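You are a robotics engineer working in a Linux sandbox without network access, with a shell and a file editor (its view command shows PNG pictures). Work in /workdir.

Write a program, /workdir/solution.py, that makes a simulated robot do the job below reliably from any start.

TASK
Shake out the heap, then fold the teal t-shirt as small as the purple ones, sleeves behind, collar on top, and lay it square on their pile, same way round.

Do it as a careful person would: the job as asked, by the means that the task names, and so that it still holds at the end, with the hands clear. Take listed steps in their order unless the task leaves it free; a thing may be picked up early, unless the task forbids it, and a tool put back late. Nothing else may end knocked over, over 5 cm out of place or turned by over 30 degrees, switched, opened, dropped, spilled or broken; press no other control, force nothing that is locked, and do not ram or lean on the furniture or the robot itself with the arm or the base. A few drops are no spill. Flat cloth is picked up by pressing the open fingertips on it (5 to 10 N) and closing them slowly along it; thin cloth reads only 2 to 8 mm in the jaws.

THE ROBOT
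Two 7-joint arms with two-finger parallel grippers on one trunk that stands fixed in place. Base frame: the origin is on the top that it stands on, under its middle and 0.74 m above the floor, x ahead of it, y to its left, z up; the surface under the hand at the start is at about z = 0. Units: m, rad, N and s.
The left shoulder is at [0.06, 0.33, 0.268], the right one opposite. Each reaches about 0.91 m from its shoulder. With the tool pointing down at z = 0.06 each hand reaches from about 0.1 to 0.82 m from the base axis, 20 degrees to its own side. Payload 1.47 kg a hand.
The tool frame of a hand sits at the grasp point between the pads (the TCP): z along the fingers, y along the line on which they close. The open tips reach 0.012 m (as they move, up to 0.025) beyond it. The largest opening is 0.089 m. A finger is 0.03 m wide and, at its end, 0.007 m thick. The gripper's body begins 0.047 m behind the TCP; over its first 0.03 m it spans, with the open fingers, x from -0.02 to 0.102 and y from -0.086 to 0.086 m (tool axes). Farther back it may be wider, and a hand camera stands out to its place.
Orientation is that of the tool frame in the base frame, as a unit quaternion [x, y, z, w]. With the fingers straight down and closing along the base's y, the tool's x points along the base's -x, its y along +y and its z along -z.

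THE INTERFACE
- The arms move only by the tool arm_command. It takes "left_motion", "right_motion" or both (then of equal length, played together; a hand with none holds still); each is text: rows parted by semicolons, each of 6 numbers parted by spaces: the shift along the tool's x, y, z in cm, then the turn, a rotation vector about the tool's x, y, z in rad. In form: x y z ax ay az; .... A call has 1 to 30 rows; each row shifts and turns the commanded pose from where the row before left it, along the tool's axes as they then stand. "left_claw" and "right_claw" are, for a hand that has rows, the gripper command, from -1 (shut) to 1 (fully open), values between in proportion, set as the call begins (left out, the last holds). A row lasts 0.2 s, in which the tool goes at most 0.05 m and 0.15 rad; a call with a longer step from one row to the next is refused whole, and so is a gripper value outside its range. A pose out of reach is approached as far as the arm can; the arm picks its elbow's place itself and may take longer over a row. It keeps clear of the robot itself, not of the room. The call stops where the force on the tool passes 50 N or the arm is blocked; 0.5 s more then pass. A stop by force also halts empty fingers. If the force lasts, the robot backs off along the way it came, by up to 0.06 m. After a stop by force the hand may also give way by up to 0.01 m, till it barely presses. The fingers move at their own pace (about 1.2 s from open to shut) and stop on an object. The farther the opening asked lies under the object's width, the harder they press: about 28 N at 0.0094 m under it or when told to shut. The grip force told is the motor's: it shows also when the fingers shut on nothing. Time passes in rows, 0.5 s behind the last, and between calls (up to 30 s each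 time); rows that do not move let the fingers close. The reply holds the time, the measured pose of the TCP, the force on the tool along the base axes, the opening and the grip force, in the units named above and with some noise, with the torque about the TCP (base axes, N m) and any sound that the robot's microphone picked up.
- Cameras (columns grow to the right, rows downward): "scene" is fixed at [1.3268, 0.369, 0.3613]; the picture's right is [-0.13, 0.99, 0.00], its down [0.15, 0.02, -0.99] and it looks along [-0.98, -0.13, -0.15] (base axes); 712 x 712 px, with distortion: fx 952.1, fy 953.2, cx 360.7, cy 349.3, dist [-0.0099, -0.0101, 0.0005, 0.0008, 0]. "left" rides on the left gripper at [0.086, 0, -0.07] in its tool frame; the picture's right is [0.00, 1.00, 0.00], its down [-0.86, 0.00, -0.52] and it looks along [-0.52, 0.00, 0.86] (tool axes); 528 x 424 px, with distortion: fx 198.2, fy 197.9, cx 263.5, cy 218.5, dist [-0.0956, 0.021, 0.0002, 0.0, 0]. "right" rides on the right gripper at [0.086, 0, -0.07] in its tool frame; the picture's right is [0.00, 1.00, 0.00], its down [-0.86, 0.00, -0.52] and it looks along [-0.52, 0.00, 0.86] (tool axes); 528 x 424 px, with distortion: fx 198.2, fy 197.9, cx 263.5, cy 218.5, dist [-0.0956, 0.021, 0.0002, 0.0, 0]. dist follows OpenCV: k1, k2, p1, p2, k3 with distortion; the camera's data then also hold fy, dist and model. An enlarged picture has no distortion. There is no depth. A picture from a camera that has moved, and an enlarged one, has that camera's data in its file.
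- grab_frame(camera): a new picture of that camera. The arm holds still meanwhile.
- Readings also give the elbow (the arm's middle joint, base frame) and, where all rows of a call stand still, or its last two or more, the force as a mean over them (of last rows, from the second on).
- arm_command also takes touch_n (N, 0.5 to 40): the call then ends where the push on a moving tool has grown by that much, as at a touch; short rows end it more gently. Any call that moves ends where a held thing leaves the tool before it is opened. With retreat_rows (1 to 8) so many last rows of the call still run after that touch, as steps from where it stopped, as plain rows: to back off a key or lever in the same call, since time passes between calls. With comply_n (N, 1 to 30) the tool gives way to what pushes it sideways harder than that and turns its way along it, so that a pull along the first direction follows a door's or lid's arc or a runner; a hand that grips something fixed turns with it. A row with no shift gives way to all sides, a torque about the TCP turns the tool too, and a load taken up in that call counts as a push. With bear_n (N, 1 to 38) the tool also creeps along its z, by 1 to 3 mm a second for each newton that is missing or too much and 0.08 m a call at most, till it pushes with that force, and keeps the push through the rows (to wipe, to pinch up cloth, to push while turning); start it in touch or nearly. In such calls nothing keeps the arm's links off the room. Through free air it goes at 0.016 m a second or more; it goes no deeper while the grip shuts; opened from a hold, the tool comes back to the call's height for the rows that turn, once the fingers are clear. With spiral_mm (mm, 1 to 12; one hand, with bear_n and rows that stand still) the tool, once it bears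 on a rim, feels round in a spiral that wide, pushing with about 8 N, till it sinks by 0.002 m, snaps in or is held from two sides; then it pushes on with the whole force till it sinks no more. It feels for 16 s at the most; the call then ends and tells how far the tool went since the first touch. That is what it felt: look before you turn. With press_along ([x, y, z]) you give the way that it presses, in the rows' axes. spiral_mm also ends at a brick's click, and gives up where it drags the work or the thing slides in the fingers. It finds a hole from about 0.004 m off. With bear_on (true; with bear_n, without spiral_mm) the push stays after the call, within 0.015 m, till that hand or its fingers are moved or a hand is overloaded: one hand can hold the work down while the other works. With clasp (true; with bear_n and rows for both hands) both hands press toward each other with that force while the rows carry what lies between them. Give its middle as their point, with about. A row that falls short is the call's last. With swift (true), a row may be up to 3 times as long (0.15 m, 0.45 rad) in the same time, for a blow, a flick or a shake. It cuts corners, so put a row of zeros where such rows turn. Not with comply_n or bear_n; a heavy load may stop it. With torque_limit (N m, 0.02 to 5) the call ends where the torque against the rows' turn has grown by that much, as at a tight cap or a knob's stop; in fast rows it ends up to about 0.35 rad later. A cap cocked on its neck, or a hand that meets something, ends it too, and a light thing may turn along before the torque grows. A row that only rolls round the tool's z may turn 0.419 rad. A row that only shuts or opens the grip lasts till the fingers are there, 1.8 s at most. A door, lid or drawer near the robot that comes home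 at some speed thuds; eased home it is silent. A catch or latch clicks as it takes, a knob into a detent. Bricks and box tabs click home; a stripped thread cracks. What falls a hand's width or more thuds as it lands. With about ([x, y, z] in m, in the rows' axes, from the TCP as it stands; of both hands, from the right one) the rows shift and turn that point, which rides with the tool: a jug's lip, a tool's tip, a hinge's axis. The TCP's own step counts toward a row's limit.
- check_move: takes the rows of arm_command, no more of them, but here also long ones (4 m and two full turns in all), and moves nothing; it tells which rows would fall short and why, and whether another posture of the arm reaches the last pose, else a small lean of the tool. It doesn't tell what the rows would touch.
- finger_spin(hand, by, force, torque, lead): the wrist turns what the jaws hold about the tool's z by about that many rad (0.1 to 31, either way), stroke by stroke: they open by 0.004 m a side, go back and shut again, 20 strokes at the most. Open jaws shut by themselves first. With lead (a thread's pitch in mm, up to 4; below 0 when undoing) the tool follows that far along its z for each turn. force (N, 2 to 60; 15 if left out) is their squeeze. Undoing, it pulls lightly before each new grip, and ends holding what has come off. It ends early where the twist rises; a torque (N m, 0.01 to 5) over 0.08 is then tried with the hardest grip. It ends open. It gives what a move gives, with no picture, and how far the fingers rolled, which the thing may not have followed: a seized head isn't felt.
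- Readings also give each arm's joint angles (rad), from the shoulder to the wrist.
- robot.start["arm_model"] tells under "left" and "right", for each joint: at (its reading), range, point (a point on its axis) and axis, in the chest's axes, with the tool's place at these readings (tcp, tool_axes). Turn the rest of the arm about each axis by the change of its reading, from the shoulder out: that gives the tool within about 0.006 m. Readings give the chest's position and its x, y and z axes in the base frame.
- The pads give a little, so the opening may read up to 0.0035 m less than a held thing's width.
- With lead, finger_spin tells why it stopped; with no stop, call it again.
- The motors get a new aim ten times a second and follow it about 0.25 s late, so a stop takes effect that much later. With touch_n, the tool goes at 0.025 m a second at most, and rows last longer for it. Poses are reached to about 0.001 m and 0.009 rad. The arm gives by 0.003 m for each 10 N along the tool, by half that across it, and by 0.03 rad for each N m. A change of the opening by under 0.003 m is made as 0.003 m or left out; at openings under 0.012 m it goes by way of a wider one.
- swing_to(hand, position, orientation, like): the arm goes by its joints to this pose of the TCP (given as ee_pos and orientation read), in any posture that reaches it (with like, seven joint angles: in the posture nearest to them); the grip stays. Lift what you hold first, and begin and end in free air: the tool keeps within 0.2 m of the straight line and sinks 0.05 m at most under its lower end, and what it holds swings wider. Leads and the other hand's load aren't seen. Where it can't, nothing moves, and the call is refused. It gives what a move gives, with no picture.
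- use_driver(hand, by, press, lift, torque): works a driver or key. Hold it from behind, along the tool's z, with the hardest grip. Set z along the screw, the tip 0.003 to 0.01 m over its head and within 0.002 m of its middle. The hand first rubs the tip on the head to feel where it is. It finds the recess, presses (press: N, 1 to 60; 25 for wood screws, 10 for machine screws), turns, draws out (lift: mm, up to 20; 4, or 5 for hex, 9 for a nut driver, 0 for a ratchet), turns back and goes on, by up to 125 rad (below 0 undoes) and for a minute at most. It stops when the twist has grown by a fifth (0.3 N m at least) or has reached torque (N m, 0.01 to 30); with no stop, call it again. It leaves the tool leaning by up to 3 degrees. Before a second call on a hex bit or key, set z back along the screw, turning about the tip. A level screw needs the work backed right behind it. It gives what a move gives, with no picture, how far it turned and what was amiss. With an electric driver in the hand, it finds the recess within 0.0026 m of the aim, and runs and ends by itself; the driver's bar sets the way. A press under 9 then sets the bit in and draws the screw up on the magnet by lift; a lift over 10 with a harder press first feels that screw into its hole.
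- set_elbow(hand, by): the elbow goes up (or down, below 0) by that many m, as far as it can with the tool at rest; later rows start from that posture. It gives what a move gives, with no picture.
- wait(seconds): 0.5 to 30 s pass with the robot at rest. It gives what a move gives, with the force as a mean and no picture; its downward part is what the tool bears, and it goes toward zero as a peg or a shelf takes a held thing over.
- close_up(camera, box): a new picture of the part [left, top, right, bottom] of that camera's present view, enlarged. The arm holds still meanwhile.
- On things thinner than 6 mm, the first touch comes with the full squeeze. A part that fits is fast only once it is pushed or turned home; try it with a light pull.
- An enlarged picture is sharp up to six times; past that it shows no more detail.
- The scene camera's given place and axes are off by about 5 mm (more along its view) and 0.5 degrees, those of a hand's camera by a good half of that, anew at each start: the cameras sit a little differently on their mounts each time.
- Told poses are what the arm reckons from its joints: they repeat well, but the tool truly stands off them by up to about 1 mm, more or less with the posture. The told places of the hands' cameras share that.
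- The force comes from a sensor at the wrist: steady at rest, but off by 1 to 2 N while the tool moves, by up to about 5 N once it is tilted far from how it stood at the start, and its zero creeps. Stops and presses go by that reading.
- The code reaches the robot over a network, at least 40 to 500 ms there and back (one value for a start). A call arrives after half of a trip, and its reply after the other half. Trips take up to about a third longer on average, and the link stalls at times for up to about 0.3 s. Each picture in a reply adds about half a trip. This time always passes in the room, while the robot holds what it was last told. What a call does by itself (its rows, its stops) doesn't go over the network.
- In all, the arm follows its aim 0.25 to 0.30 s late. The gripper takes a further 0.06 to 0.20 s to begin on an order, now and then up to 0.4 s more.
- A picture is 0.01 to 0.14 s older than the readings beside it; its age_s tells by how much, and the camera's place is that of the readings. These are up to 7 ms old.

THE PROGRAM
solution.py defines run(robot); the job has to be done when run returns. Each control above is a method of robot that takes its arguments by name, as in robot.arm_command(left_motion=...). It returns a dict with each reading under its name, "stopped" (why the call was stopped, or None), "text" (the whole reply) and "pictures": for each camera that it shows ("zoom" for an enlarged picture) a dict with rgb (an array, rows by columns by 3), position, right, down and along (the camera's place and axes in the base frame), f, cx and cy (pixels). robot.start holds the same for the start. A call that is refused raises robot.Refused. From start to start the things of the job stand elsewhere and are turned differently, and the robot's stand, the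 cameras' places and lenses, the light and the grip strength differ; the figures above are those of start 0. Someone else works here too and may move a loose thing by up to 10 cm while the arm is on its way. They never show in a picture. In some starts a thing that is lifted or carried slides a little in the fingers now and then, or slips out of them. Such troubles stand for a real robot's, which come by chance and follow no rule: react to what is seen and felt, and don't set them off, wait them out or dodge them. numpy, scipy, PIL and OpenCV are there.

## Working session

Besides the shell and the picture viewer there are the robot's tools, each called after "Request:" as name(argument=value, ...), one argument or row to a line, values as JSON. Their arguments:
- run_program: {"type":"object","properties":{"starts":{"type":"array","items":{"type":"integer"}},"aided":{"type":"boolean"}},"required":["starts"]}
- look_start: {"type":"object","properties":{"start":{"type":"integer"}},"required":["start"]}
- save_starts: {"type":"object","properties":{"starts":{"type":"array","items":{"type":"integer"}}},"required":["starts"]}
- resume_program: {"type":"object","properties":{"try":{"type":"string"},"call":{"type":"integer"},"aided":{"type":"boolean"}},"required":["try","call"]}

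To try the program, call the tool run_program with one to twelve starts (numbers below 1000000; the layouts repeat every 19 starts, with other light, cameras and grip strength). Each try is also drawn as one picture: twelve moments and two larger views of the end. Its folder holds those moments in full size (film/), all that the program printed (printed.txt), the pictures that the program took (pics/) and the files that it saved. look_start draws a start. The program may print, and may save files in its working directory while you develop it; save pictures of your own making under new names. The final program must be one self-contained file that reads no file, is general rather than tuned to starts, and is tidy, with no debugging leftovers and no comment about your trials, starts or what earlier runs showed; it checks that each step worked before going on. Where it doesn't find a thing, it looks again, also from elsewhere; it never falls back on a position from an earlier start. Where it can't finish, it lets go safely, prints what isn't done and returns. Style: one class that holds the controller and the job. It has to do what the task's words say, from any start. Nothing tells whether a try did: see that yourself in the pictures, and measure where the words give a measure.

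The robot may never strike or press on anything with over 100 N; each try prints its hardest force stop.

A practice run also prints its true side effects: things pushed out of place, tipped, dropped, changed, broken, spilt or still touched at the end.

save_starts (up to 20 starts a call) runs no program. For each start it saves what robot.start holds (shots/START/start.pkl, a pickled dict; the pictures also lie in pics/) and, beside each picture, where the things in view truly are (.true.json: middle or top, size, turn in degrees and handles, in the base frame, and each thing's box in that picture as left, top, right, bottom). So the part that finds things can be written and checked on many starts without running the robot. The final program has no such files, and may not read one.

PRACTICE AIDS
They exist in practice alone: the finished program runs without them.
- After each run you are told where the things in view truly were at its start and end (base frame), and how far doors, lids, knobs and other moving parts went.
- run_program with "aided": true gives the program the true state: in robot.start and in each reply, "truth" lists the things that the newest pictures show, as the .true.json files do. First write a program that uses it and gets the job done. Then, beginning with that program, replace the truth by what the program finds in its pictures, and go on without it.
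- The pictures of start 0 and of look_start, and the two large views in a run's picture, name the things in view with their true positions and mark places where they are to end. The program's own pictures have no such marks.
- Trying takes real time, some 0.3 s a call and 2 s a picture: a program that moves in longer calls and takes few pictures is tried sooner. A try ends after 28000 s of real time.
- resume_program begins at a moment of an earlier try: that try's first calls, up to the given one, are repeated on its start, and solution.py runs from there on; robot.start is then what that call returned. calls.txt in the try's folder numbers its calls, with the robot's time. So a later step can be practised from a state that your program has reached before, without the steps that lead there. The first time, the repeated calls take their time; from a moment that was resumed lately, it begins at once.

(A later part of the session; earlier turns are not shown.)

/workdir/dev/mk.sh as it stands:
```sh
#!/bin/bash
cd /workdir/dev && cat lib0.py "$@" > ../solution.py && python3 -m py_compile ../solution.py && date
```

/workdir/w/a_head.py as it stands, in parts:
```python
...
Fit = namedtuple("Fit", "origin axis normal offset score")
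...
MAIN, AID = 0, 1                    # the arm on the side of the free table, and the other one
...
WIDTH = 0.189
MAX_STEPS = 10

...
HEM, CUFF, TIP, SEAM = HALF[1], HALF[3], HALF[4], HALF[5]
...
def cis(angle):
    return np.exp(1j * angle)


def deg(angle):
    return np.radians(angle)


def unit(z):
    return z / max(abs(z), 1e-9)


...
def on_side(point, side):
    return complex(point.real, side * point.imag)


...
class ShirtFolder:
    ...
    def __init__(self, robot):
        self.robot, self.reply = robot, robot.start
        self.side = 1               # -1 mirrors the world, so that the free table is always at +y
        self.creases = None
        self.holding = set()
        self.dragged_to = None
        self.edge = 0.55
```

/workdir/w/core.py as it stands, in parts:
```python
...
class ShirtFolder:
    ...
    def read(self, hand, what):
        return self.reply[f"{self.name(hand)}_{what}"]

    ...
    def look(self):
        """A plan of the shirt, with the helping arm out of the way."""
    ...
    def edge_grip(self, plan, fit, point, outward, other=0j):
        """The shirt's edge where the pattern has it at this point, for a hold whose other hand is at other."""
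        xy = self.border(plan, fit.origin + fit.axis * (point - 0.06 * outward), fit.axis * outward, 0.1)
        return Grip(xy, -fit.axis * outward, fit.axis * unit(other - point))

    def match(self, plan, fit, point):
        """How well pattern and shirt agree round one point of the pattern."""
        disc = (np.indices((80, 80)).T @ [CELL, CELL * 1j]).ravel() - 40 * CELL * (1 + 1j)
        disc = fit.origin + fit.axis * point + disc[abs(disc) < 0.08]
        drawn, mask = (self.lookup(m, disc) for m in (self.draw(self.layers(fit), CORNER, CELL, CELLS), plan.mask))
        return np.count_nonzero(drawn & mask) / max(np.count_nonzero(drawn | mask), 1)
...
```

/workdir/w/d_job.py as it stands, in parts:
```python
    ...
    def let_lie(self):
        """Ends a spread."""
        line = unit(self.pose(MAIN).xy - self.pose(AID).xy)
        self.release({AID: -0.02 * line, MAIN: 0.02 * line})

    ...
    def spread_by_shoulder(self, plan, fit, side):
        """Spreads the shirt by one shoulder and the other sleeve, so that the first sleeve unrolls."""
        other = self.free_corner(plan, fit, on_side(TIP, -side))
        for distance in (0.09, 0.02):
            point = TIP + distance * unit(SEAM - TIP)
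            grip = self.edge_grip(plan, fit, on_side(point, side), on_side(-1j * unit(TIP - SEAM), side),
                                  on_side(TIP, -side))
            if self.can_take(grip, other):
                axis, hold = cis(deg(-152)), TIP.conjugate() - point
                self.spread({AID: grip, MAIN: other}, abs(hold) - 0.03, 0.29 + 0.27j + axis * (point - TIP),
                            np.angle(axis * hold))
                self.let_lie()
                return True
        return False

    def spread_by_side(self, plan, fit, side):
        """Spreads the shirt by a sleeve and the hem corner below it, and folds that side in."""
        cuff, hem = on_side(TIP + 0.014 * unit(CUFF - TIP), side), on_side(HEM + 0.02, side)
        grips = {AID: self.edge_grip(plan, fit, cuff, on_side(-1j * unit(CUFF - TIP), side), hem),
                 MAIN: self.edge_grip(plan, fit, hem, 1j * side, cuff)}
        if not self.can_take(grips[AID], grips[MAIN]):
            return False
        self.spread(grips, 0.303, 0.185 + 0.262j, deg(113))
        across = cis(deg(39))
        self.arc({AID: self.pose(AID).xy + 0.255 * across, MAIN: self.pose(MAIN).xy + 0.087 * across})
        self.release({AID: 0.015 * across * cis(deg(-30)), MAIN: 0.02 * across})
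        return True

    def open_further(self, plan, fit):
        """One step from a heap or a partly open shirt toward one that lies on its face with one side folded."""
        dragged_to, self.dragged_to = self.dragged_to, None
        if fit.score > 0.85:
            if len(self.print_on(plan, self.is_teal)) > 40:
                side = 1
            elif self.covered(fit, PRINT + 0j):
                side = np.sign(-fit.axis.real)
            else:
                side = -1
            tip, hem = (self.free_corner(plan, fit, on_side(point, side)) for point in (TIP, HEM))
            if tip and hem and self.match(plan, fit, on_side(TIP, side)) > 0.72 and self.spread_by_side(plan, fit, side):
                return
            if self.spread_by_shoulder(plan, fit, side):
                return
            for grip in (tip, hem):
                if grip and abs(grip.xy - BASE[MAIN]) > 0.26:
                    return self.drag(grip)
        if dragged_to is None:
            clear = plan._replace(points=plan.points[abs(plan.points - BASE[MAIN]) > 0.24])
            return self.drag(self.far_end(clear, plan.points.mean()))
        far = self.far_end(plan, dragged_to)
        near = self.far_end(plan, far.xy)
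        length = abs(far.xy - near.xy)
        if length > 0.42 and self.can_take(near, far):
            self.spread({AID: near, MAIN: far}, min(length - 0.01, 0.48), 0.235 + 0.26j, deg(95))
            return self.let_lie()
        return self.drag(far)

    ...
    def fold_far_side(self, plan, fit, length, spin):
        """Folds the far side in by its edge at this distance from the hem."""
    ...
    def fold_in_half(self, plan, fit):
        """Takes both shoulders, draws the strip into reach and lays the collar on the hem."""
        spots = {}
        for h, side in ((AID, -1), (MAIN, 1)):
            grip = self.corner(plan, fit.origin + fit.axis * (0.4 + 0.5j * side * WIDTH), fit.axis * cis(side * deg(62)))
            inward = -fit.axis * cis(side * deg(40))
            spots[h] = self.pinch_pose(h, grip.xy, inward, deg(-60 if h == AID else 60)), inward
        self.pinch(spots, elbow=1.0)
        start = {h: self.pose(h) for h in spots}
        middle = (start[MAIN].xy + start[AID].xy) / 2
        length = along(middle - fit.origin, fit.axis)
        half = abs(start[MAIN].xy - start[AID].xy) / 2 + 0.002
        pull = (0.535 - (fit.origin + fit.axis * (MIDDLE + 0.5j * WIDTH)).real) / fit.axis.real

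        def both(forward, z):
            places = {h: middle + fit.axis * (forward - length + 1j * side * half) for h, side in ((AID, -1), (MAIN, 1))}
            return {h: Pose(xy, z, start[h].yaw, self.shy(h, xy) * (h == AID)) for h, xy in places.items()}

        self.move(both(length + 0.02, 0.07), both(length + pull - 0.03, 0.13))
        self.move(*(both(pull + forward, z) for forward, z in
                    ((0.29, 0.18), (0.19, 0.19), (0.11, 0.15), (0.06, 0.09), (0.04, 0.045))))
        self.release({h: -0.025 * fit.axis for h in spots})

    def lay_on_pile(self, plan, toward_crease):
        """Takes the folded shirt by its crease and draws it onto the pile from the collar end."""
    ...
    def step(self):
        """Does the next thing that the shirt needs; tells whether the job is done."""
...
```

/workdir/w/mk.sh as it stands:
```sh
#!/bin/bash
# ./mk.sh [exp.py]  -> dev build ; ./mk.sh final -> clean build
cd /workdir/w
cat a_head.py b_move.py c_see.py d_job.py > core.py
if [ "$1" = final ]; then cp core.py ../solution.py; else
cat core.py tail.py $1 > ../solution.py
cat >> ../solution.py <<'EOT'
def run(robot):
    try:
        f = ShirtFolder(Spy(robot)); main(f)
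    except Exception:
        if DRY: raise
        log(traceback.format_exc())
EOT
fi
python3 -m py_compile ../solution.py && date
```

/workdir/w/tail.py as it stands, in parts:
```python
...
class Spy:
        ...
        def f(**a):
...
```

```bash
cd /workdir/w; cat > sub.py <<'EOF'
def sub(fn, a, b):
    fn='/workdir/w/'+fn; s=open(fn).read(); assert s.count(a)==1, (fn, s.count(a), a); open(fn,'w').write(s.replace(a,b))
def between(fn, a, b, new):
    fn='/workdir/w/'+fn; s=open(fn).read(); i=s.index(a); j=s.index(b,i+1) if b else len(s); open(fn,'w').write(s[:i]+new+s[j:])
EOF
python3 - <<'EOF'
from sub import *
sub('d_job.py','''    def spread_by_side(self, plan, fit, side):''','''    def spread_by_side(self, plan, fit, side, tip):''')
sub('d_job.py','''        grips = {AID: self.edge_grip(plan, fit, cuff, on_side(-1j * unit(CUFF - TIP), side), hem),''','''        sleeve = fit._replace(origin=tip.xy - fit.axis * on_side(TIP, side))
        grips = {AID: self.edge_grip(plan, sleeve, cuff, on_side(-1j * unit(CUFF - TIP), side), hem),''')
sub('d_job.py','''            if tip and hem and self.match(plan, fit, on_side(TIP, side)) > 0.72 and self.spread_by_side(plan, fit, side):
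''','''            unrolled = self.match(plan, fit, on_side(TIP, side)) > 0.8 or unrolled
            if tip and hem and unrolled and self.spread_by_side(plan, fit, side, tip):
''')
sub('d_job.py','''        dragged_to, self.dragged_to = self.dragged_to, None
''','''        dragged_to, self.dragged_to = self.dragged_to, None
        unrolled, self.unrolled = self.unrolled, False
''')
sub('d_job.py','''                self.let_lie()
                return True''','''                self.let_lie()
                self.unrolled = True
                return True''')
sub('a_head.py','''        self.edge =''','''        self.unrolled = False
        self.edge =''')
sub('a_head.py','MAX_STEPS = 10','MAX_STEPS = 8')
EOF
cd /workdir; w/mk.sh; python3 w/fake.py 0 runs/016_start1/v_05.pkl 2>&1 | cut -c1-150 | head -8
cat > w/x1.py <<'EOF'
def main(f):
    f.unrolled=True; f.step()
    plan = f.look(); fit = Fit(0.185+0.63j,cis(deg(-51)),-1j,0.09,1)
    f.fold_far_side(plan,fit,0.28,deg(-20)); f.fold_far_side(f.look(),fit,0.02,deg(20))
    f.fold_in_half(f.look(), fit)
    f.lay_on_pile(f.look(), fit.axis)
EOF
w/mk.sh x1.py; python3 w/fake.py 0 runs/016_start1/v_05.pkl runs/014_start0/v_h0.pkl runs/014_start0/v_h1.pkl runs/014_start0/v_h2.pkl runs/009_start3/v_d0.pkl runs/013_start3/v_end.pkl runs/013_start3/v_end.pkl 2>&1 | cut -c1-150 | grep -v ' swi ' | awk '!/^  #/ || /t=.* arm/' | tail -75; w/mk.sh
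```

```text
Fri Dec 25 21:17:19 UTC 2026
  #1 t=2.0/0 swi r p=[ 0.4  -0.1   0.35] F=[0. 0. 0.] w=0.0888 e=[ 0.05 -0.34  0.57] q=[ 0.6 -0.2 -0.   1.9  0.   1.4 -0. ]
  #2 t=4.0/0 swi l p=[0.32 0.5  0.45] F=[0. 0. 0.] w=0.0888 e=[-0.08  0.3   0.53] q=[-0.3 -0.7 -0.2  2.  -0.1  1.6  0.1]
  #3 PIC v_01 left 
= fit_creased Fit(O=(0.514,0.490) th=-179 n=3 off=0.113 sc=0.944)
= print 1168
= match 0.591
> spread_by_shoulder [plan Fit(O=(0.514,0.490) th=-179 n=3 off=0.113 sc=0.944) 1] 
> spread [{1:G((0.202,0.261) in33) 0:G((0.181,0.733) in-71)} 0.445 (0.273,0.280) 2.037] 
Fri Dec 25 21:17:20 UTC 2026
= fit_creased Fit(O=(0.514,0.490) th=-179 n=3 off=0.113 sc=0.944)
= print 1168
= match 0.591
> spread_by_side [plan Fit(O=(0.514,0.490) th=-179 n=3 off=0.113 sc=0.944) 1 G((0.213,0.257) in85)] 
> spread [{1:G((0.222,0.269) in121) 0:G((0.496,0.329) in91)} 0.303 (0.185,0.262) 1.972] 
> pinch [{1:[(0.222,0.269,0.033 y31 l0@0) (-0.510,0.860)] 0:[(0.496,0.329,0.033 y1 l0@0) (-0.010,1.000)]}] 
  #6 t=9.4/0 arm l p=[0.496 0.329 0.033] F=[0. 0. 0.] w=0.0360 e=[0.18 0.33 0.54] q=[ 0.   0.2 -0.   2.4  0.   0.5  0. ]
  #6 t=9.4/0 arm r p=[0.222 0.269 0.033] F=[0. 0. 0.] w=0.0360 e=[ 0.12 -0.1   0.45] q=[ 1.3  0.7 -0.   1.6  0.   0.8  0.8]
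  #7 t=10.7/0 arm l p=[0.496 0.329 0.033] F=[0. 0. 0.] w=0.0360 e=[0.18 0.33 0.54] q=[ 0.   0.2 -0.   2.4  0.   0.5  0. ]
  #7 t=10.7/0 arm r p=[0.222 0.269 0.033] F=[0. 0. 0.] w=0.0360 e=[ 0.12 -0.1   0.45] q=[ 1.3  0.7 -0.   1.6  0.   0.8  0.8]
  #8 t=12.3/0 arm l p=[0.496 0.347 0.033] F=[0. 0. 0.] w=0.0030 e=[0.18 0.33 0.54] q=[-0.   0.2 -0.   2.4  0.   0.5 -0. ]
  #8 t=12.3/0 arm r p=[0.213 0.284 0.033] F=[0. 0. 0.] w=0.0030 e=[ 0.12 -0.09  0.44] q=[ 1.3  0.8  0.   1.5 -0.   0.9  0.8]
  #9 t=15.2/0 arm l p=[0.48  0.451 0.52 ] F=[0. 0. 0.] w=0.0030 e=[0.11 0.34 0.56] q=[-0.1 -0.  -0.2  1.2 -0.   1.8  1. ]
  #9 t=15.2/0 arm r p=[0.48  0.148 0.52 ] F=[0. 0. 0.] w=0.0030 e=[ 0.12 -0.27  0.55] q=[ 0.8  0.1  0.1  1.4 -0.   0.9 -1. ]
  #10 t=16.8/0 arm l p=[0.48  0.451 0.52 ] F=[0. 0. 0.] w=0.0030 e=[0.1  0.34 0.56] q=[-0.1 -0.  -0.2  1.2 -0.   1.8  1. ]
  #10 t=16.8/0 arm r p=[0.48  0.148 0.52 ] F=[0. 0. 0.] w=0.0030 e=[ 0.12 -0.27  0.55] q=[ 0.8  0.1  0.   1.4 -0.   0.9 -1. ]
  #11 t=18.9/0 arm l p=[0.645 0.553 0.11 ] F=[0. 0. 0.] w=0.0030 e=[0.27 0.38 0.47] q=[-0.2  0.7 -0.2  1.5  0.2  1.   0.8]
  #11 t=18.9/0 arm r p=[0.645 0.25  0.11 ] F=[0. 0. 0.] w=0.0030 e=[ 0.25 -0.13  0.38] q=[ 0.8  1.  -0.   1.2  0.   0.2 -1.1]
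  #12 t=22.8/0 arm l p=[0.067 0.541 0.036] F=[0. 0. 0.] w=0.0030 e=[0.04 0.37 0.56] q=[-0.7 -0.1 -0.9  2.7 -0.1  0.9  0.2]
  #12 t=22.8/0 arm r p=[0.185 0.262 0.036] F=[0. 0. 0.] w=0.0030 e=[ 0.17 -0.13  0.46] q=[ 1.   0.7  0.3  1.7  0.4  0.7 -0.9]
  #13 t=26.2/0 arm l p=[0.134 0.596 0.036] F=[0. 0. 0.] w=0.0030 e=[0.05 0.36 0.56] q=[-0.6 -0.1 -0.7  2.7 -0.1  0.7  0.5]
  #13 t=26.2/0 arm r p=[0.383 0.422 0.036] F=[0. 0. 0.] w=0.0030 e=[ 0.17 -0.06  0.34] q=[ 1.2  1.2 -0.   1.1  0.   0.1 -0.7]
  #14 t=27.1/0 arm l p=[0.134 0.596 0.036] F=[0. 0. 0.] w=0.0250 e=[0.05 0.36 0.56] q=[-0.6 -0.1 -0.7  2.7 -0.1  0.7  0.5]
  #14 t=27.1/0 arm r p=[0.383 0.422 0.036] F=[0. 0. 0.] w=0.0250 e=[ 0.17 -0.06  0.34] q=[ 1.2  1.2 -0.   1.1  0.   0.1 -0.7]
  #15 t=28.5/0 arm l p=[0.153 0.619 0.126] F=[0. 0. 0.] w=0.0250 e=[0.   0.33 0.56] q=[-0.6 -0.3 -0.7  2.6 -0.2  1.   0.6]
  #15 t=28.5/0 arm r p=[0.383 0.391 0.126] F=[0. 0. 0.] w=0.0250 e=[ 0.17 -0.1   0.42] q=[ 1.1  0.9  0.   1.4  0.   0.1 -0.7]
      !!!! [left rows 1 minelbowx -0.11 err 0.000 dq 0.00]
  #18 t=33.4/0 arm l p=[0.32 0.5  0.45] F=[0. 0. 0.] w=0.0890 e=[-0.08  0.3   0.53] q=[-0.3 -0.7 -0.2  2.  -0.1  1.6  0.1]
> fold_far_side [plan Fit(O=(0.185,0.630) th=-51 n=-90 off=0.090 sc=1.000) 0.280 -0.349] 
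> pinch [{0:[(0.514,0.536,0.033 y-51 l0@0) (-0.777,-0.629)]}] 
  #21 t=36.8/1 arm l p=[0.514 0.536 0.033] F=[0. 0. 0.] w=0.0360 e=[0.21 0.4  0.52] q=[-0.4  0.4 -0.   2.1  0.   0.6 -1.3]
  #22 t=38.1/1 arm l p=[0.514 0.536 0.033] F=[0. 0. 0.] w=0.0360 e=[0.21 0.4  0.52] q=[-0.4  0.4 -0.   2.1  0.   0.6 -1.3]
  #23 t=39.7/1 arm l p=[0.5   0.525 0.033] F=[0. 0. 0.] w=0.0030 e=[0.2  0.39 0.52] q=[-0.4  0.4  0.   2.2 -0.   0.6 -1.3]
  #24 t=42.0/1 arm l p=[0.372 0.421 0.036] F=[0. 0. 0.] w=0.0030 e=[0.1  0.34 0.56] q=[-0.4 -0.1  0.1  2.8  0.   0.4 -1.2]
  #25 t=42.8/1 arm l p=[0.372 0.421 0.036] F=[0. 0. 0.] w=0.0250 e=[0.1  0.34 0.56] q=[-0.4 -0.1  0.1  2.8  0.   0.4 -1.2]
  #26 t=44.1/1 arm l p=[0.357 0.409 0.126] F=[0. 0. 0.] w=0.0250 e=[-0.    0.3   0.56] q=[-0.3 -0.4  0.1  2.8  0.   0.8 -1.2]
      !!!! [left rows 1 minelbowx -0.11 err 0.000 dq 0.00]
  #28 t=46.9/1 arm l p=[0.32 0.5  0.45] F=[0. 0. 0.] w=0.0890 e=[-0.08  0.3   0.53] q=[-0.3 -0.7 -0.2  2.  -0.1  1.6  0.1]
> fold_far_side [plan Fit(O=(0.185,0.630) th=-51 n=-90 off=0.090 sc=1.000) 0.020 0.349] 
> pinch [{0:[(0.303,0.699,0.033 y129 l0@0) (-0.777,-0.629)]}] 
  #31 t=50.4/1 arm l p=[0.303 0.699 0.033] F=[0. 0. 0.] w=0.0360 e=[0.13 0.44 0.54] q=[-1.   0.3 -0.   2.4  0.   0.5  1.3]
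  #32 t=51.6/1 arm l p=[0.303 0.699 0.033] F=[0. 0. 0.] w=0.0360 e=[0.13 0.44 0.54] q=[-1.   0.3 -0.   2.4  0.   0.5  1.3]
  #33 t=53.3/1 arm l p=[0.289 0.688 0.033] F=[0. 0. 0.] w=0.0030 e=[0.12 0.43 0.54] q=[-1.   0.2 -0.   2.4  0.   0.5  1.2]
  #34 t=55.5/1 arm l p=[0.239 0.648 0.036] F=[0. 0. 0.] w=0.0030 e=[0.09 0.39 0.56] q=[-1.   0.1 -0.   2.6  0.   0.5  1.2]
  #35 t=56.4/1 arm l p=[0.239 0.648 0.036] F=[0. 0. 0.] w=0.0250 e=[0.09 0.39 0.56] q=[-1.   0.1 -0.   2.6  0.   0.5  1.2]
  #36 t=57.6/1 arm l p=[0.223 0.635 0.126] F=[0. 0. 0.] w=0.0250 e=[0.05 0.31 0.56] q=[-1.  -0.3 -0.   2.6 -0.   0.8  1.2]
      !!!! [left rows 1 minelbowx -0.11 err 0.000 dq 0.00]
  #38 t=60.5/1 arm l p=[0.32 0.5  0.45] F=[0. 0. 0.] w=0.0890 e=[-0.08  0.3   0.53] q=[-0.3 -0.7 -0.2  2.  -0.1  1.6  0.1]
> fold_in_half [plan Fit(O=(0.185,0.630) th=-51 n=-90 off=0.090 sc=1.000)] 
Traceback (most recent call last):
  File "/workdir/w/fake.py", line 46, in <module>
    try: G['run'](Fake(int(sys.argv[1]), sys.argv[2:]))
         ~~~~~~~~^^^^^^^^^^^^^^^^^^^^^^^^^^^^^^^^^^^^^^
  File "<string>", line 732, in run
  File "<string>", line 728, in main
  File "<string>", line 711, in g
  File "<string>", line 579, in fold_in_half
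AttributeError: 'NoneType' object has no attribute 'xy'
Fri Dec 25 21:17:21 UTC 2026
```

```bash
cd /workdir/w; python3 - <<'EOF'
from sub import *
sub('d_job.py','''fit.axis * cis(side * deg(62)))
''','''fit.axis * cis(side * deg(62)), 0.08)
            if grip is None:
                raise RuntimeError("a shoulder is not where it should be")
''')
EOF
cd /workdir; cat > w/x1.py <<'EOF'
def main(f):
    fit = Fit(0.177+0.665j,cis(deg(-57)),-1j,0.09,1)
    f.fold_in_half(f.look(), fit)
    f.lay_on_pile(f.look(), fit.axis)
EOF
w/mk.sh x1.py; python3 w/fake.py 0 runs/014_start0/v_h2.pkl runs/009_start3/v_d0.pkl runs/013_start3/v_end.pkl runs/013_start3/v_end.pkl 2>&1 | cut -c1-150 | tail -75; w/mk.sh
```

```text
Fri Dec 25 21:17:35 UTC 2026
  #1 t=2.0/0 swi r p=[ 0.4  -0.1   0.35] F=[0. 0. 0.] w=0.0888 e=[ 0.05 -0.34  0.57] q=[ 0.6 -0.2 -0.   1.9  0.   1.4 -0. ]
  #2 t=4.0/0 swi l p=[0.32 0.5  0.45] F=[0. 0. 0.] w=0.0888 e=[-0.08  0.3   0.53] q=[-0.3 -0.7 -0.2  2.  -0.1  1.6  0.1]
  #3 PIC v_01 left 
> fold_in_half [plan Fit(O=(0.177,0.665) th=-57 n=-90 off=0.090 sc=1.000)] 
> pinch [{1:[(0.307,0.337,0.033 y41 l13@41) (0.122,0.993)] 0:[(0.469,0.381,0.033 y73 l0@0) (-0.956,0.292)]}] {elbow:1.000}
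  #4 t=6.0/0 swi l p=[0.469 0.381 0.133] F=[0. 0. 0.] w=0.0888 e=[0.09 0.36 0.56] q=[ 0.9 -0.1 -1.   2.4 -0.1  0.8  1.2]
  #5 t=8.0/0 swi r p=[0.29  0.322 0.133] F=[0. 0. 0.] w=0.0888 e=[ 0.13 -0.11  0.45] q=[ 1.3  0.7  0.   1.3 -0.2  0.9  0.6]
  #6 t=9.4/0 arm l p=[0.469 0.381 0.033] F=[0. 0. 0.] w=0.0360 e=[0.17 0.27 0.54] q=[ 0.8  0.3 -0.9  2.4  0.5  0.5  0.8]
  #6 t=9.4/0 arm r p=[0.307 0.337 0.033] F=[0. 0. 0.] w=0.0360 e=[ 0.15 -0.08  0.41] q=[ 1.2  0.9 -0.   1.3 -0.2  0.7  0.7]
  #7 t=10.7/0 arm l p=[0.469 0.381 0.033] F=[0. 0. 0.] w=0.0360 e=[0.17 0.27 0.54] q=[ 0.8  0.3 -0.9  2.4  0.5  0.5  0.8]
  #7 t=10.7/0 arm r p=[0.307 0.337 0.033] F=[0. 0. 0.] w=0.0360 e=[ 0.15 -0.08  0.41] q=[ 1.2  0.9 -0.   1.3 -0.2  0.7  0.7]
  #8 t=12.3/0 arm l p=[0.452 0.386 0.033] F=[0. 0. 0.] w=0.0030 e=[0.16 0.28 0.54] q=[ 0.8  0.3 -0.9  2.5  0.4  0.5  0.8]
  #8 t=12.3/0 arm r p=[0.299 0.346 0.033] F=[0. 0. 0.] w=0.0030 e=[ 0.14 -0.08  0.4 ] q=[ 1.3  0.9 -0.   1.3 -0.2  0.7  0.7]
  #9 t=14.6/0 arm l p=[0.588 0.186 0.13 ] F=[0. 0. 0.] w=0.0030 e=[0.19 0.21 0.51] q=[ 1.   0.5 -0.8  1.8  0.4  1.   1.2]
  #9 t=14.6/0 arm r p=[0.453 0.098 0.13 ] F=[0. 0. 0.] w=0.0030 e=[ 0.18 -0.2   0.51] q=[ 0.8  0.5  0.1  1.7 -0.   1.   0.1]
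  #10 t=17.4/0 arm l p=[0.431 0.428 0.045] F=[0. 0. 0.] w=0.0030 e=[0.15 0.29 0.55] q=[ 0.9  0.2 -1.2  2.5  0.4  0.5  0.7]
  #10 t=17.4/0 arm r p=[0.295 0.34  0.045] F=[0. 0. 0.] w=0.0030 e=[ 0.17 -0.09  0.41] q=[ 1.1  0.9  0.1  1.3 -0.1  0.7  0.5]
  #11 t=18.3/0 arm l p=[0.431 0.428 0.045] F=[0. 0. 0.] w=0.0250 e=[0.15 0.29 0.55] q=[ 0.9  0.2 -1.2  2.5  0.4  0.5  0.7]
  #11 t=18.3/0 arm r p=[0.295 0.34  0.045] F=[0. 0. 0.] w=0.0250 e=[ 0.17 -0.09  0.41] q=[ 1.1  0.9  0.1  1.3 -0.1  0.7  0.5]
      !!!! [left rows 3 minelbowx 0.05 err 0.000 dq 0.64]
  #12 t=19.6/0 arm l p=[0.417 0.449 0.135] F=[0. 0. 0.] w=0.0250 e=[0.09 0.24 0.55] q=[ 1.7  0.4 -2.   2.5  0.4  0.9  0.6]
  #12 t=19.6/0 arm r p=[0.28  0.349 0.135] F=[0. 0. 0.] w=0.0250 e=[ 0.15 -0.11  0.45] q=[ 1.1  0.7  0.2  1.3 -0.1  0.8  0.6]
  #13 t=21.6/0 swi r p=[ 0.4  -0.1   0.35] F=[0. 0. 0.] w=0.0250 e=[ 0.05 -0.34  0.57] q=[ 0.6 -0.2 -0.   1.9  0.   1.4 -0. ]
  #14 t=23.6/0 swi l p=[0.32 0.5  0.45] F=[0. 0. 0.] w=0.0250 e=[-0.08  0.3   0.53] q=[-0.3 -0.7 -0.2  2.  -0.1  1.6  0.1]
      !!!! [left rows 1 minelbowx -0.11 err 0.000 dq 0.00]
  #15 t=24.4/0 arm l p=[0.32 0.5  0.45] F=[0. 0. 0.] w=0.0890 e=[-0.08  0.3   0.53] q=[-0.3 -0.7 -0.2  2.  -0.1  1.6  0.1]
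  #16 PIC v_02 left 
> lay_on_pile [plan (0.545,-0.839)] 
  #17 t=26.4/0 swi r p=[0.33 0.03 0.34] F=[0. 0. 0.] w=0.0250 e=[ 0.04 -0.35  0.56] q=[ 0.9 -0.3 -0.   2.1  0.   1.1 -0. ]
  #18 t=27.3/0 arm r p=[0.33 0.03 0.34] F=[0. 0. 0.] w=0.0890 e=[ 0.04 -0.35  0.56] q=[ 0.9 -0.3 -0.   2.1  0.   1.1 -0. ]
  #19 PIC v_03 right 
  #20 t=29.3/0 swi r p=[ 0.391 -0.013  0.34 ] F=[0. 0. 0.] w=0.0890 e=[ 0.05 -0.34  0.56] q=[ 0.8 -0.2 -0.   2.   0.   1.1 -0. ]
  #21 PIC v_04 right 
= print 3
= find_pile [(0.394,-0.012) (0.403,0.915)]
  #22 t=31.3/0 swi r p=[ 0.4  -0.1   0.35] F=[0. 0. 0.] w=0.0890 e=[ 0.05 -0.34  0.57] q=[ 0.6 -0.2 -0.   1.9  0.   1.4 -0. ]
> pinch [{1:[(0.274,0.291,0.033 y2 l16@2) (-0.038,0.999)] 0:[(0.414,0.299,0.033 y2 l0@0) (-0.038,0.999)]} 0.045 1.000] 
  #23 t=33.2/0 swi l p=[0.414 0.299 0.133] F=[0. 0. 0.] w=0.0890 e=[0.05 0.4  0.56] q=[ 0.9 -0.3 -0.8  2.6 -0.3  0.8  0.4]
  #24 t=35.2/0 swi r p=[0.246 0.29  0.133] F=[0. 0. 0.] w=0.0890 e=[ 0.11 -0.12  0.47] q=[ 1.3  0.6  0.1  1.4 -0.4  1.   1.5]
  #25 t=36.7/0 arm l p=[0.414 0.299 0.033] F=[0. 0. 0.] w=0.0450 e=[0.12 0.3  0.56] q=[ 1.1  0.1 -1.   2.7  0.1  0.4  0. ]
  #25 t=36.7/0 arm r p=[0.274 0.291 0.033] F=[0. 0. 0.] w=0.0450 e=[ 0.13 -0.09  0.43] q=[ 1.3  0.8  0.   1.4 -0.4  0.8  1.5]
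  #26 t=38.0/0 arm l p=[0.414 0.299 0.033] F=[0. 0. 0.] w=0.0450 e=[0.12 0.3  0.56] q=[ 1.1  0.1 -1.   2.7  0.1  0.4  0. ]
  #26 t=38.0/0 arm r p=[0.274 0.291 0.033] F=[0. 0. 0.] w=0.0450 e=[ 0.13 -0.09  0.43] q=[ 1.3  0.8  0.   1.4 -0.4  0.8  1.5]
  #27 t=39.6/0 arm l p=[0.413 0.322 0.033] F=[0. 0. 0.] w=0.0030 e=[0.12 0.31 0.56] q=[ 1.   0.1 -1.   2.7  0.1  0.4 -0. ]
  #27 t=39.6/0 arm r p=[0.273 0.313 0.033] F=[0. 0. 0.] w=0.0030 e=[ 0.13 -0.08  0.41] q=[ 1.3  0.9  0.   1.3 -0.4  0.9  1.5]
      !!!! [left rows 29 minelbowx -0.09 err 0.008 dq 0.50]
  #28 t=46.1/1 arm l p=[0.338 0.034 0.33 ] F=[0. 0. 0.] w=0.0030 e=[-0.05  0.21  0.52] q=[-0.6 -0.7  1.   2.   0.5  1.6  3.1]
  #28 t=46.1/1 arm r p=[ 0.466 -0.022  0.33 ] F=[0. 0. 0.] w=0.0030 e=[ 0.17 -0.28  0.54] q=[ 0.3  0.2  0.3  1.4  0.1  1.6 -2.1]
      !!!! [left rows 6 minelbowx -0.11 err 0.011 dq 0.22]
  #29 t=47.9/1 arm l p=[ 0.269 -0.121  0.245] F=[0. 0. 0.] w=0.0030 e=[-0.07  0.07  0.33] q=[-1.  -1.4  1.1  1.8  1.3  2.   3. ]
  #29 t=47.9/1 arm r p=[ 0.397 -0.178  0.245] F=[0. 0. 0.] w=0.0030 e=[ 0.05 -0.32  0.57] q=[ 0.1 -0.2  0.2  2.2  0.2  1.4 -2.5]
      !!!! [left rows 8 minelbowx -0.11 err 0.000 dq 0.15]
  #30 t=50.2/1 arm l p=[0.368 0.103 0.087] F=[0. 0. 0.] w=0.0030 e=[0.01 0.04 0.33] q=[-1.2 -1.4  1.4  2.5  1.5  1.8  2.2]
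  #30 t=50.2/1 arm r p=[0.496 0.047 0.087] F=[0. 0. 0.] w=0.0030 e=[ 0.27 -0.2   0.44] q=[ 0.5  0.8  0.3  1.3 -0.1  1.4 -1.9]
  #31 t=51.0/1 arm l p=[0.368 0.103 0.087] F=[0. 0. 0.] w=0.0250 e=[0.01 0.04 0.33] q=[-1.2 -1.4  1.4  2.5  1.5  1.8  2.2]
  #31 t=51.0/1 arm r p=[0.496 0.047 0.087] F=[0. 0. 0.] w=0.0250 e=[ 0.27 -0.2   0.44] q=[ 0.5  0.8  0.3  1.3 -0.1  1.4 -1.9]
  #32 t=52.3/1 arm l p=[0.386 0.144 0.177] F=[0. 0. 0.] w=0.0250 e=[0.05 0.05 0.37] q=[-1.4 -1.3  1.2  2.3  1.3  2.   2.1]
  #32 t=52.3/1 arm r p=[0.52  0.077 0.177] F=[0. 0. 0.] w=0.0250 e=[ 0.24 -0.22  0.47] q=[ 0.5  0.6  0.3  1.3 -0.1  1.3 -1.9]
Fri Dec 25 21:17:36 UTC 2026
```

Request:
run_program(
  starts=[0,1,2,3,4,5,6,8,9,10,11,12],
  aided=true,
)

```text
start 0: the program ran to its end; ended at 138 s after 102 calls; force stops 0; side effects: none; picture: runs/017_start0/film.png
truly, at the start (base frame, m): teal painting t-shirt middle [0.326, 0.416, 0.032], its own corners (two of the hem, then the upper outer ends) [[0.259, 0.417, 0.002], [0.313, 0.42, 0.001], [0.369, 0.322, 0.001], [0.268, 0.497, 0.001]], the middle of its top edge [0.421, 0.394, 0.002], 21% lying open; folded purple t-shirt middle [0.32, 0.047, 0.04], turned 95.0 degrees; folded purple t-shirt middle [0.308, 0.04, 0.019], turned 92.0 degrees; t-shirt board middle [0.315, 0.042, 0.005], turned 93.0 degrees
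truly, at the end (base frame, m): teal painting t-shirt middle [0.313, 0.457, 0.006], its own corners (two of the hem, then the upper outer ends) [[0.492, 0.269, 0.005], [0.523, 0.592, 0.01], [0.194, 0.698, 0.006], [0.227, 0.294, 0.03]], the middle of its top edge [0.326, 0.487, 0.006], 71% lying open; folded purple t-shirt middle [0.32, 0.047, 0.04], turned 95.0 degrees; folded purple t-shirt middle [0.308, 0.04, 0.019], turned 92.0 degrees; t-shirt board middle [0.315, 0.042, 0.005], turned 93.0 degrees

start 1: the program ran to its end; ended at 193 s after 107 calls; force stops 0; side effects: none; picture: runs/017_start1/film.png
truly, at the start (base frame, m): teal painting t-shirt middle [0.329, 0.399, 0.032], its own corners (two of the hem, then the upper outer ends) [[0.314, 0.361, 0.001], [0.312, 0.413, 0.001], [0.32, 0.515, 0.003], [0.391, 0.36, 0.001]], the middle of its top edge [0.326, 0.434, 0.05], 19% lying open; folded purple t-shirt middle [0.316, -0.002, 0.04], turned 99.0 degrees; folded purple t-shirt middle [0.304, -0.013, 0.019], turned 97.0 degrees; t-shirt board middle [0.311, -0.007, 0.005], turned 98.0 degrees
truly, at the end (base frame, m): teal painting t-shirt middle [0.302, 0.502, 0.005], its own corners (two of the hem, then the upper outer ends) [[0.517, 0.364, 0.01], [0.475, 0.682, 0.01], [0.227, 0.724, 0.012], [0.241, 0.25, 0.008]], the middle of its top edge [0.302, 0.498, 0.006], 73% lying open; folded purple t-shirt middle [0.316, -0.002, 0.04], turned 99.0 degrees; folded purple t-shirt middle [0.304, -0.013, 0.019], turned 97.0 degrees; t-shirt board middle [0.311, -0.007, 0.005], turned 98.0 degrees

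start 2: the program ran to its end; ended at 204 s after 111 calls; force stops 0; side effects: none; picture: runs/017_start2/film.png
truly, at the start (base frame, m): teal painting t-shirt middle [0.324, 0.404, 0.032], its own corners (two of the hem, then the upper outer ends) [[0.391, 0.403, 0.002], [0.337, 0.4, 0.001], [0.282, 0.498, 0.001], [0.382, 0.323, 0.001]], the middle of its top edge [0.229, 0.426, 0.002], 20% lying open; folded purple t-shirt middle [0.353, 0.086, 0.04], turned 100.0 degrees; folded purple t-shirt middle [0.342, 0.074, 0.019], turned 97.0 degrees; t-shirt board middle [0.349, 0.081, 0.005], turned 99.0 degrees
truly, at the end (base frame, m): teal painting t-shirt middle [0.321, 0.482, 0.007], its own corners (two of the hem, then the upper outer ends) [[0.139, 0.613, 0.011], [0.294, 0.7, 0.002], [0.564, 0.501, 0.006], [0.392, 0.443, 0.02]], the middle of its top edge [0.396, 0.309, 0.002], 67% lying open; folded purple t-shirt middle [0.353, 0.086, 0.04], turned 100.0 degrees; folded purple t-shirt middle [0.342, 0.074, 0.019], turned 97.0 degrees; t-shirt board middle [0.349, 0.081, 0.005], turned 99.0 degrees

start 3: the program ran to its end; ended at 221 s after 109 calls; force stops 0; side effects: none; picture: runs/017_start3/film.png
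truly, at the start (base frame, m): teal painting t-shirt middle [0.324, 0.404, 0.032], its own corners (two of the hem, then the upper outer ends) [[0.391, 0.403, 0.002], [0.337, 0.4, 0.001], [0.281, 0.498, 0.001], [0.382, 0.323, 0.001]], the middle of its top edge [0.229, 0.426, 0.002], 20% lying open; folded purple t-shirt middle [0.305, 0.047, 0.04], turned 87.0 degrees; folded purple t-shirt middle [0.295, 0.046, 0.019], turned 85.0 degrees; t-shirt board middle [0.299, 0.042, 0.005], turned 86.0 degrees
truly, at the end (base frame, m): teal painting t-shirt middle [0.324, 0.48, 0.006], its own corners (two of the hem, then the upper outer ends) [[0.134, 0.63, 0.002], [0.292, 0.702, 0.002], [0.559, 0.495, 0.006], [0.409, 0.428, 0.018]], the middle of its top edge [0.398, 0.291, 0.002], 66% lying open; folded purple t-shirt middle [0.305, 0.047, 0.04], turned 87.0 degrees; folded purple t-shirt middle [0.295, 0.046, 0.019], turned 85.0 degrees; t-shirt board middle [0.299, 0.042, 0.005], turned 86.0 degrees

start 4: the program ran to its end; ended at 297 s after 137 calls; force stops 1, the hardest at 50 N; side effects: none; picture: runs/017_start4/film.png
truly, at the start (base frame, m): teal painting t-shirt middle [0.329, 0.399, 0.032], its own corners (two of the hem, then the upper outer ends) [[0.314, 0.361, 0.001], [0.312, 0.413, 0.001], [0.32, 0.515, 0.003], [0.391, 0.36, 0.001]], the middle of its top edge [0.326, 0.434, 0.05], 19% lying open; folded purple t-shirt middle [0.342, 0.052, 0.04], turned 110.0 degrees; folded purple t-shirt middle [0.334, 0.043, 0.019], turned 108.0 degrees; t-shirt board middle [0.339, 0.046, 0.005], turned 109.0 degrees
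truly, at the end (base frame, m): teal painting t-shirt middle [0.38, 0.561, 0.013], its own corners (two of the hem, then the upper outer ends) [[0.29, 0.463, 0.002], [0.347, 0.297, 0.007], [0.403, 0.623, 0.013], [0.336, 0.658, 0.003]], the middle of its top edge [0.46, 0.705, 0.002], 44% lying open; folded purple t-shirt middle [0.342, 0.052, 0.04], turned 110.0 degrees; folded purple t-shirt middle [0.334, 0.043, 0.019], turned 108.0 degrees; t-shirt board middle [0.339, 0.046, 0.005], turned 109.0 degrees

start 5: the program ran to its end; ended at 241 s after 108 calls; force stops 0; side effects: none; picture: runs/017_start5/film.png
truly, at the start (base frame, m): teal painting t-shirt middle [0.321, 0.421, 0.032], its own corners (two of the hem, then the upper outer ends) [[0.336, 0.459, 0.001], [0.338, 0.407, 0.001], [0.33, 0.305, 0.003], [0.259, 0.46, 0.001]], the middle of its top edge [0.324, 0.386, 0.05], 20% lying open; folded purple t-shirt middle [0.314, 0.029, 0.04], turned 68.0 degrees; folded purple t-shirt middle [0.305, 0.025, 0.019], turned 65.0 degrees; t-shirt board middle [0.308, 0.026, 0.005], turned 67.0 degrees
truly, at the end (base frame, m): teal painting t-shirt middle [0.318, 0.501, 0.005], its own corners (two of the hem, then the upper outer ends) [[0.532, 0.342, 0.008], [0.526, 0.661, 0.011], [0.186, 0.73, 0.016], [0.231, 0.262, 0.02]], the middle of its top edge [0.282, 0.505, 0.002], 78% lying open; folded purple t-shirt middle [0.314, 0.029, 0.04], turned 68.0 degrees; folded purple t-shirt middle [0.305, 0.025, 0.019], turned 65.0 degrees; t-shirt board middle [0.308, 0.026, 0.005], turned 67.0 degrees

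start 6: the program ran to its end; ended at 201 s after 112 calls; force stops 0; side effects: none; picture: runs/017_start6/film.png
truly, at the start (base frame, m): teal painting t-shirt middle [0.329, 0.399, 0.032], its own corners (two of the hem, then the upper outer ends) [[0.314, 0.361, 0.001], [0.312, 0.413, 0.001], [0.32, 0.515, 0.003], [0.391, 0.36, 0.001]], the middle of its top edge [0.326, 0.434, 0.05], 19% lying open; folded purple t-shirt middle [0.363, 0.068, 0.04], turned 73.0 degrees; folded purple t-shirt middle [0.354, 0.067, 0.019], turned 71.0 degrees; t-shirt board middle [0.357, 0.065, 0.005], turned 72.0 degrees
truly, at the end (base frame, m): teal painting t-shirt middle [0.237, 0.503, 0.006], its own corners (two of the hem, then the upper outer ends) [[0.371, 0.449, 0.027], [0.361, 0.732, 0.007], [0.069, 0.684, 0.009], [0.249, 0.245, 0.017]], the middle of its top edge [0.217, 0.487, 0.006], 73% lying open; folded purple t-shirt middle [0.346, 0.09, 0.04], turned 75.0 degrees; folded purple t-shirt middle [0.336, 0.09, 0.019], turned 73.0 degrees; t-shirt board middle [0.339, 0.086, 0.005], turned 74.0 degrees

start 8: the program ran to its end; ended at 254 s after 115 calls; force stops 0; side effects: none; picture: runs/017_start8/film.png
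truly, at the start (base frame, m): teal painting t-shirt middle [0.329, 0.399, 0.032], its own corners (two of the hem, then the upper outer ends) [[0.314, 0.361, 0.001], [0.312, 0.413, 0.001], [0.32, 0.515, 0.003], [0.391, 0.36, 0.001]], the middle of its top edge [0.326, 0.434, 0.05], 19% lying open; folded purple t-shirt middle [0.34, 0.01, 0.04], turned 96.0 degrees; folded purple t-shirt middle [0.329, 0.001, 0.019], turned 94.0 degrees; t-shirt board middle [0.336, 0.005, 0.005], turned 95.0 degrees
truly, at the end (base frame, m): teal painting t-shirt middle [0.301, 0.517, 0.005], its own corners (two of the hem, then the upper outer ends) [[0.516, 0.392, 0.002], [0.459, 0.713, 0.006], [0.223, 0.734, 0.018], [0.239, 0.259, 0.008]], the middle of its top edge [0.325, 0.499, 0.006], 70% lying open; folded purple t-shirt middle [0.34, 0.01, 0.04], turned 96.0 degrees; folded purple t-shirt middle [0.329, 0.001, 0.019], turned 94.0 degrees; t-shirt board middle [0.336, 0.005, 0.005], turned 95.0 degrees

start 9: the program ran to its end; ended at 238 s after 112 calls; force stops 0; side effects: none; picture: runs/017_start9/film.png
truly, at the start (base frame, m): teal painting t-shirt middle [0.321, 0.421, 0.032], its own corners (two of the hem, then the upper outer ends) [[0.336, 0.459, 0.001], [0.338, 0.407, 0.001], [0.33, 0.305, 0.003], [0.259, 0.46, 0.001]], the middle of its top edge [0.324, 0.386, 0.05], 20% lying open; folded purple t-shirt middle [0.351, 0.041, 0.04], turned 104.0 degrees; folded purple t-shirt middle [0.341, 0.028, 0.019], turned 101.0 degrees; t-shirt board middle [0.347, 0.035, 0.005], turned 102.0 degrees
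truly, at the end (base frame, m): teal painting t-shirt middle [0.376, 0.568, 0.014], its own corners (two of the hem, then the upper outer ends) [[0.325, 0.56, 0.001], [0.442, 0.788, 0.01], [0.373, 0.708, 0.001], [0.34, 0.297, 0.011]], the middle of its top edge [0.338, 0.542, 0.002], 39% lying open; folded purple t-shirt middle [0.351, 0.041, 0.04], turned 104.0 degrees; folded purple t-shirt middle [0.341, 0.028, 0.019], turned 101.0 degrees; t-shirt board middle [0.347, 0.035, 0.005], turned 102.0 degrees

start 10: the program ran to its end; ended at 159 s after 104 calls; force stops 0; side effects: none; picture: runs/017_start10/film.png
truly, at the start (base frame, m): teal painting t-shirt middle [0.326, 0.416, 0.032], its own corners (two of the hem, then the upper outer ends) [[0.259, 0.417, 0.002], [0.313, 0.42, 0.001], [0.369, 0.322, 0.001], [0.268, 0.497, 0.001]], the middle of its top edge [0.421, 0.394, 0.002], 21% lying open; folded purple t-shirt middle [0.291, 0.004, 0.04], turned 63.0 degrees; folded purple t-shirt middle [0.282, 0.0, 0.019], turned 61.0 degrees; t-shirt board middle [0.284, 0.002, 0.005], turned 62.0 degrees
truly, at the end (base frame, m): teal painting t-shirt middle [0.298, 0.459, 0.006], its own corners (two of the hem, then the upper outer ends) [[0.478, 0.268, 0.002], [0.51, 0.591, 0.01], [0.191, 0.702, 0.008], [0.223, 0.295, 0.031]], the middle of its top edge [0.298, 0.501, 0.006], 72% lying open; folded purple t-shirt middle [0.291, 0.004, 0.04], turned 63.0 degrees; folded purple t-shirt middle [0.282, 0.0, 0.019], turned 61.0 degrees; t-shirt board middle [0.284, 0.002, 0.005], turned 62.0 degrees

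start 11: the program ran to its end; ended at 176 s after 105 calls; force stops 0; side effects: none; picture: runs/017_start11/film.png
truly, at the start (base frame, m): teal painting t-shirt middle [0.329, 0.399, 0.032], its own corners (two of the hem, then the upper outer ends) [[0.314, 0.361, 0.001], [0.312, 0.413, 0.001], [0.32, 0.515, 0.003], [0.391, 0.36, 0.001]], the middle of its top edge [0.326, 0.434, 0.05], 19% lying open; folded purple t-shirt middle [0.329, 0.006, 0.04], turned 97.0 degrees; folded purple t-shirt middle [0.317, -0.003, 0.019], turned 94.0 degrees; t-shirt board middle [0.324, 0.001, 0.005], turned 95.0 degrees
truly, at the end (base frame, m): teal painting t-shirt middle [0.322, 0.498, 0.006], its own corners (two of the hem, then the upper outer ends) [[0.533, 0.349, 0.01], [0.515, 0.668, 0.011], [0.186, 0.716, 0.006], [0.223, 0.259, 0.02]], the middle of its top edge [0.305, 0.492, 0.002], 73% lying open; folded purple t-shirt middle [0.329, 0.006, 0.04], turned 97.0 degrees; folded purple t-shirt middle [0.317, -0.003, 0.019], turned 94.0 degrees; t-shirt board middle [0.324, 0.001, 0.005], turned 95.0 degrees

start 12: the program ran to its end; ended at 162 s after 102 calls; force stops 0; side effects: none; picture: runs/017_start12/film.png
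truly, at the start (base frame, m): teal painting t-shirt middle [0.326, 0.416, 0.032], its own corners (two of the hem, then the upper outer ends) [[0.259, 0.417, 0.002], [0.313, 0.42, 0.001], [0.369, 0.322, 0.001], [0.268, 0.497, 0.001]], the middle of its top edge [0.421, 0.394, 0.002], 21% lying open; folded purple t-shirt middle [0.365, 0.034, 0.04], turned 81.0 degrees; folded purple t-shirt middle [0.355, 0.038, 0.019], turned 79.0 degrees; t-shirt board middle [0.359, 0.031, 0.005], turned 80.0 degrees
truly, at the end (base frame, m): teal painting t-shirt middle [0.303, 0.453, 0.006], its own corners (two of the hem, then the upper outer ends) [[0.495, 0.272, 0.002], [0.511, 0.597, 0.01], [0.192, 0.69, 0.011], [0.233, 0.267, 0.01]], the middle of its top edge [0.298, 0.483, 0.006], 73% lying open; folded purple t-shirt middle [0.365, 0.034, 0.04], turned 81.0 degrees; folded purple t-shirt middle [0.355, 0.038, 0.019], turned 79.0 degrees; t-shirt board middle [0.359, 0.031, 0.005], turned 80.0 degrees
```

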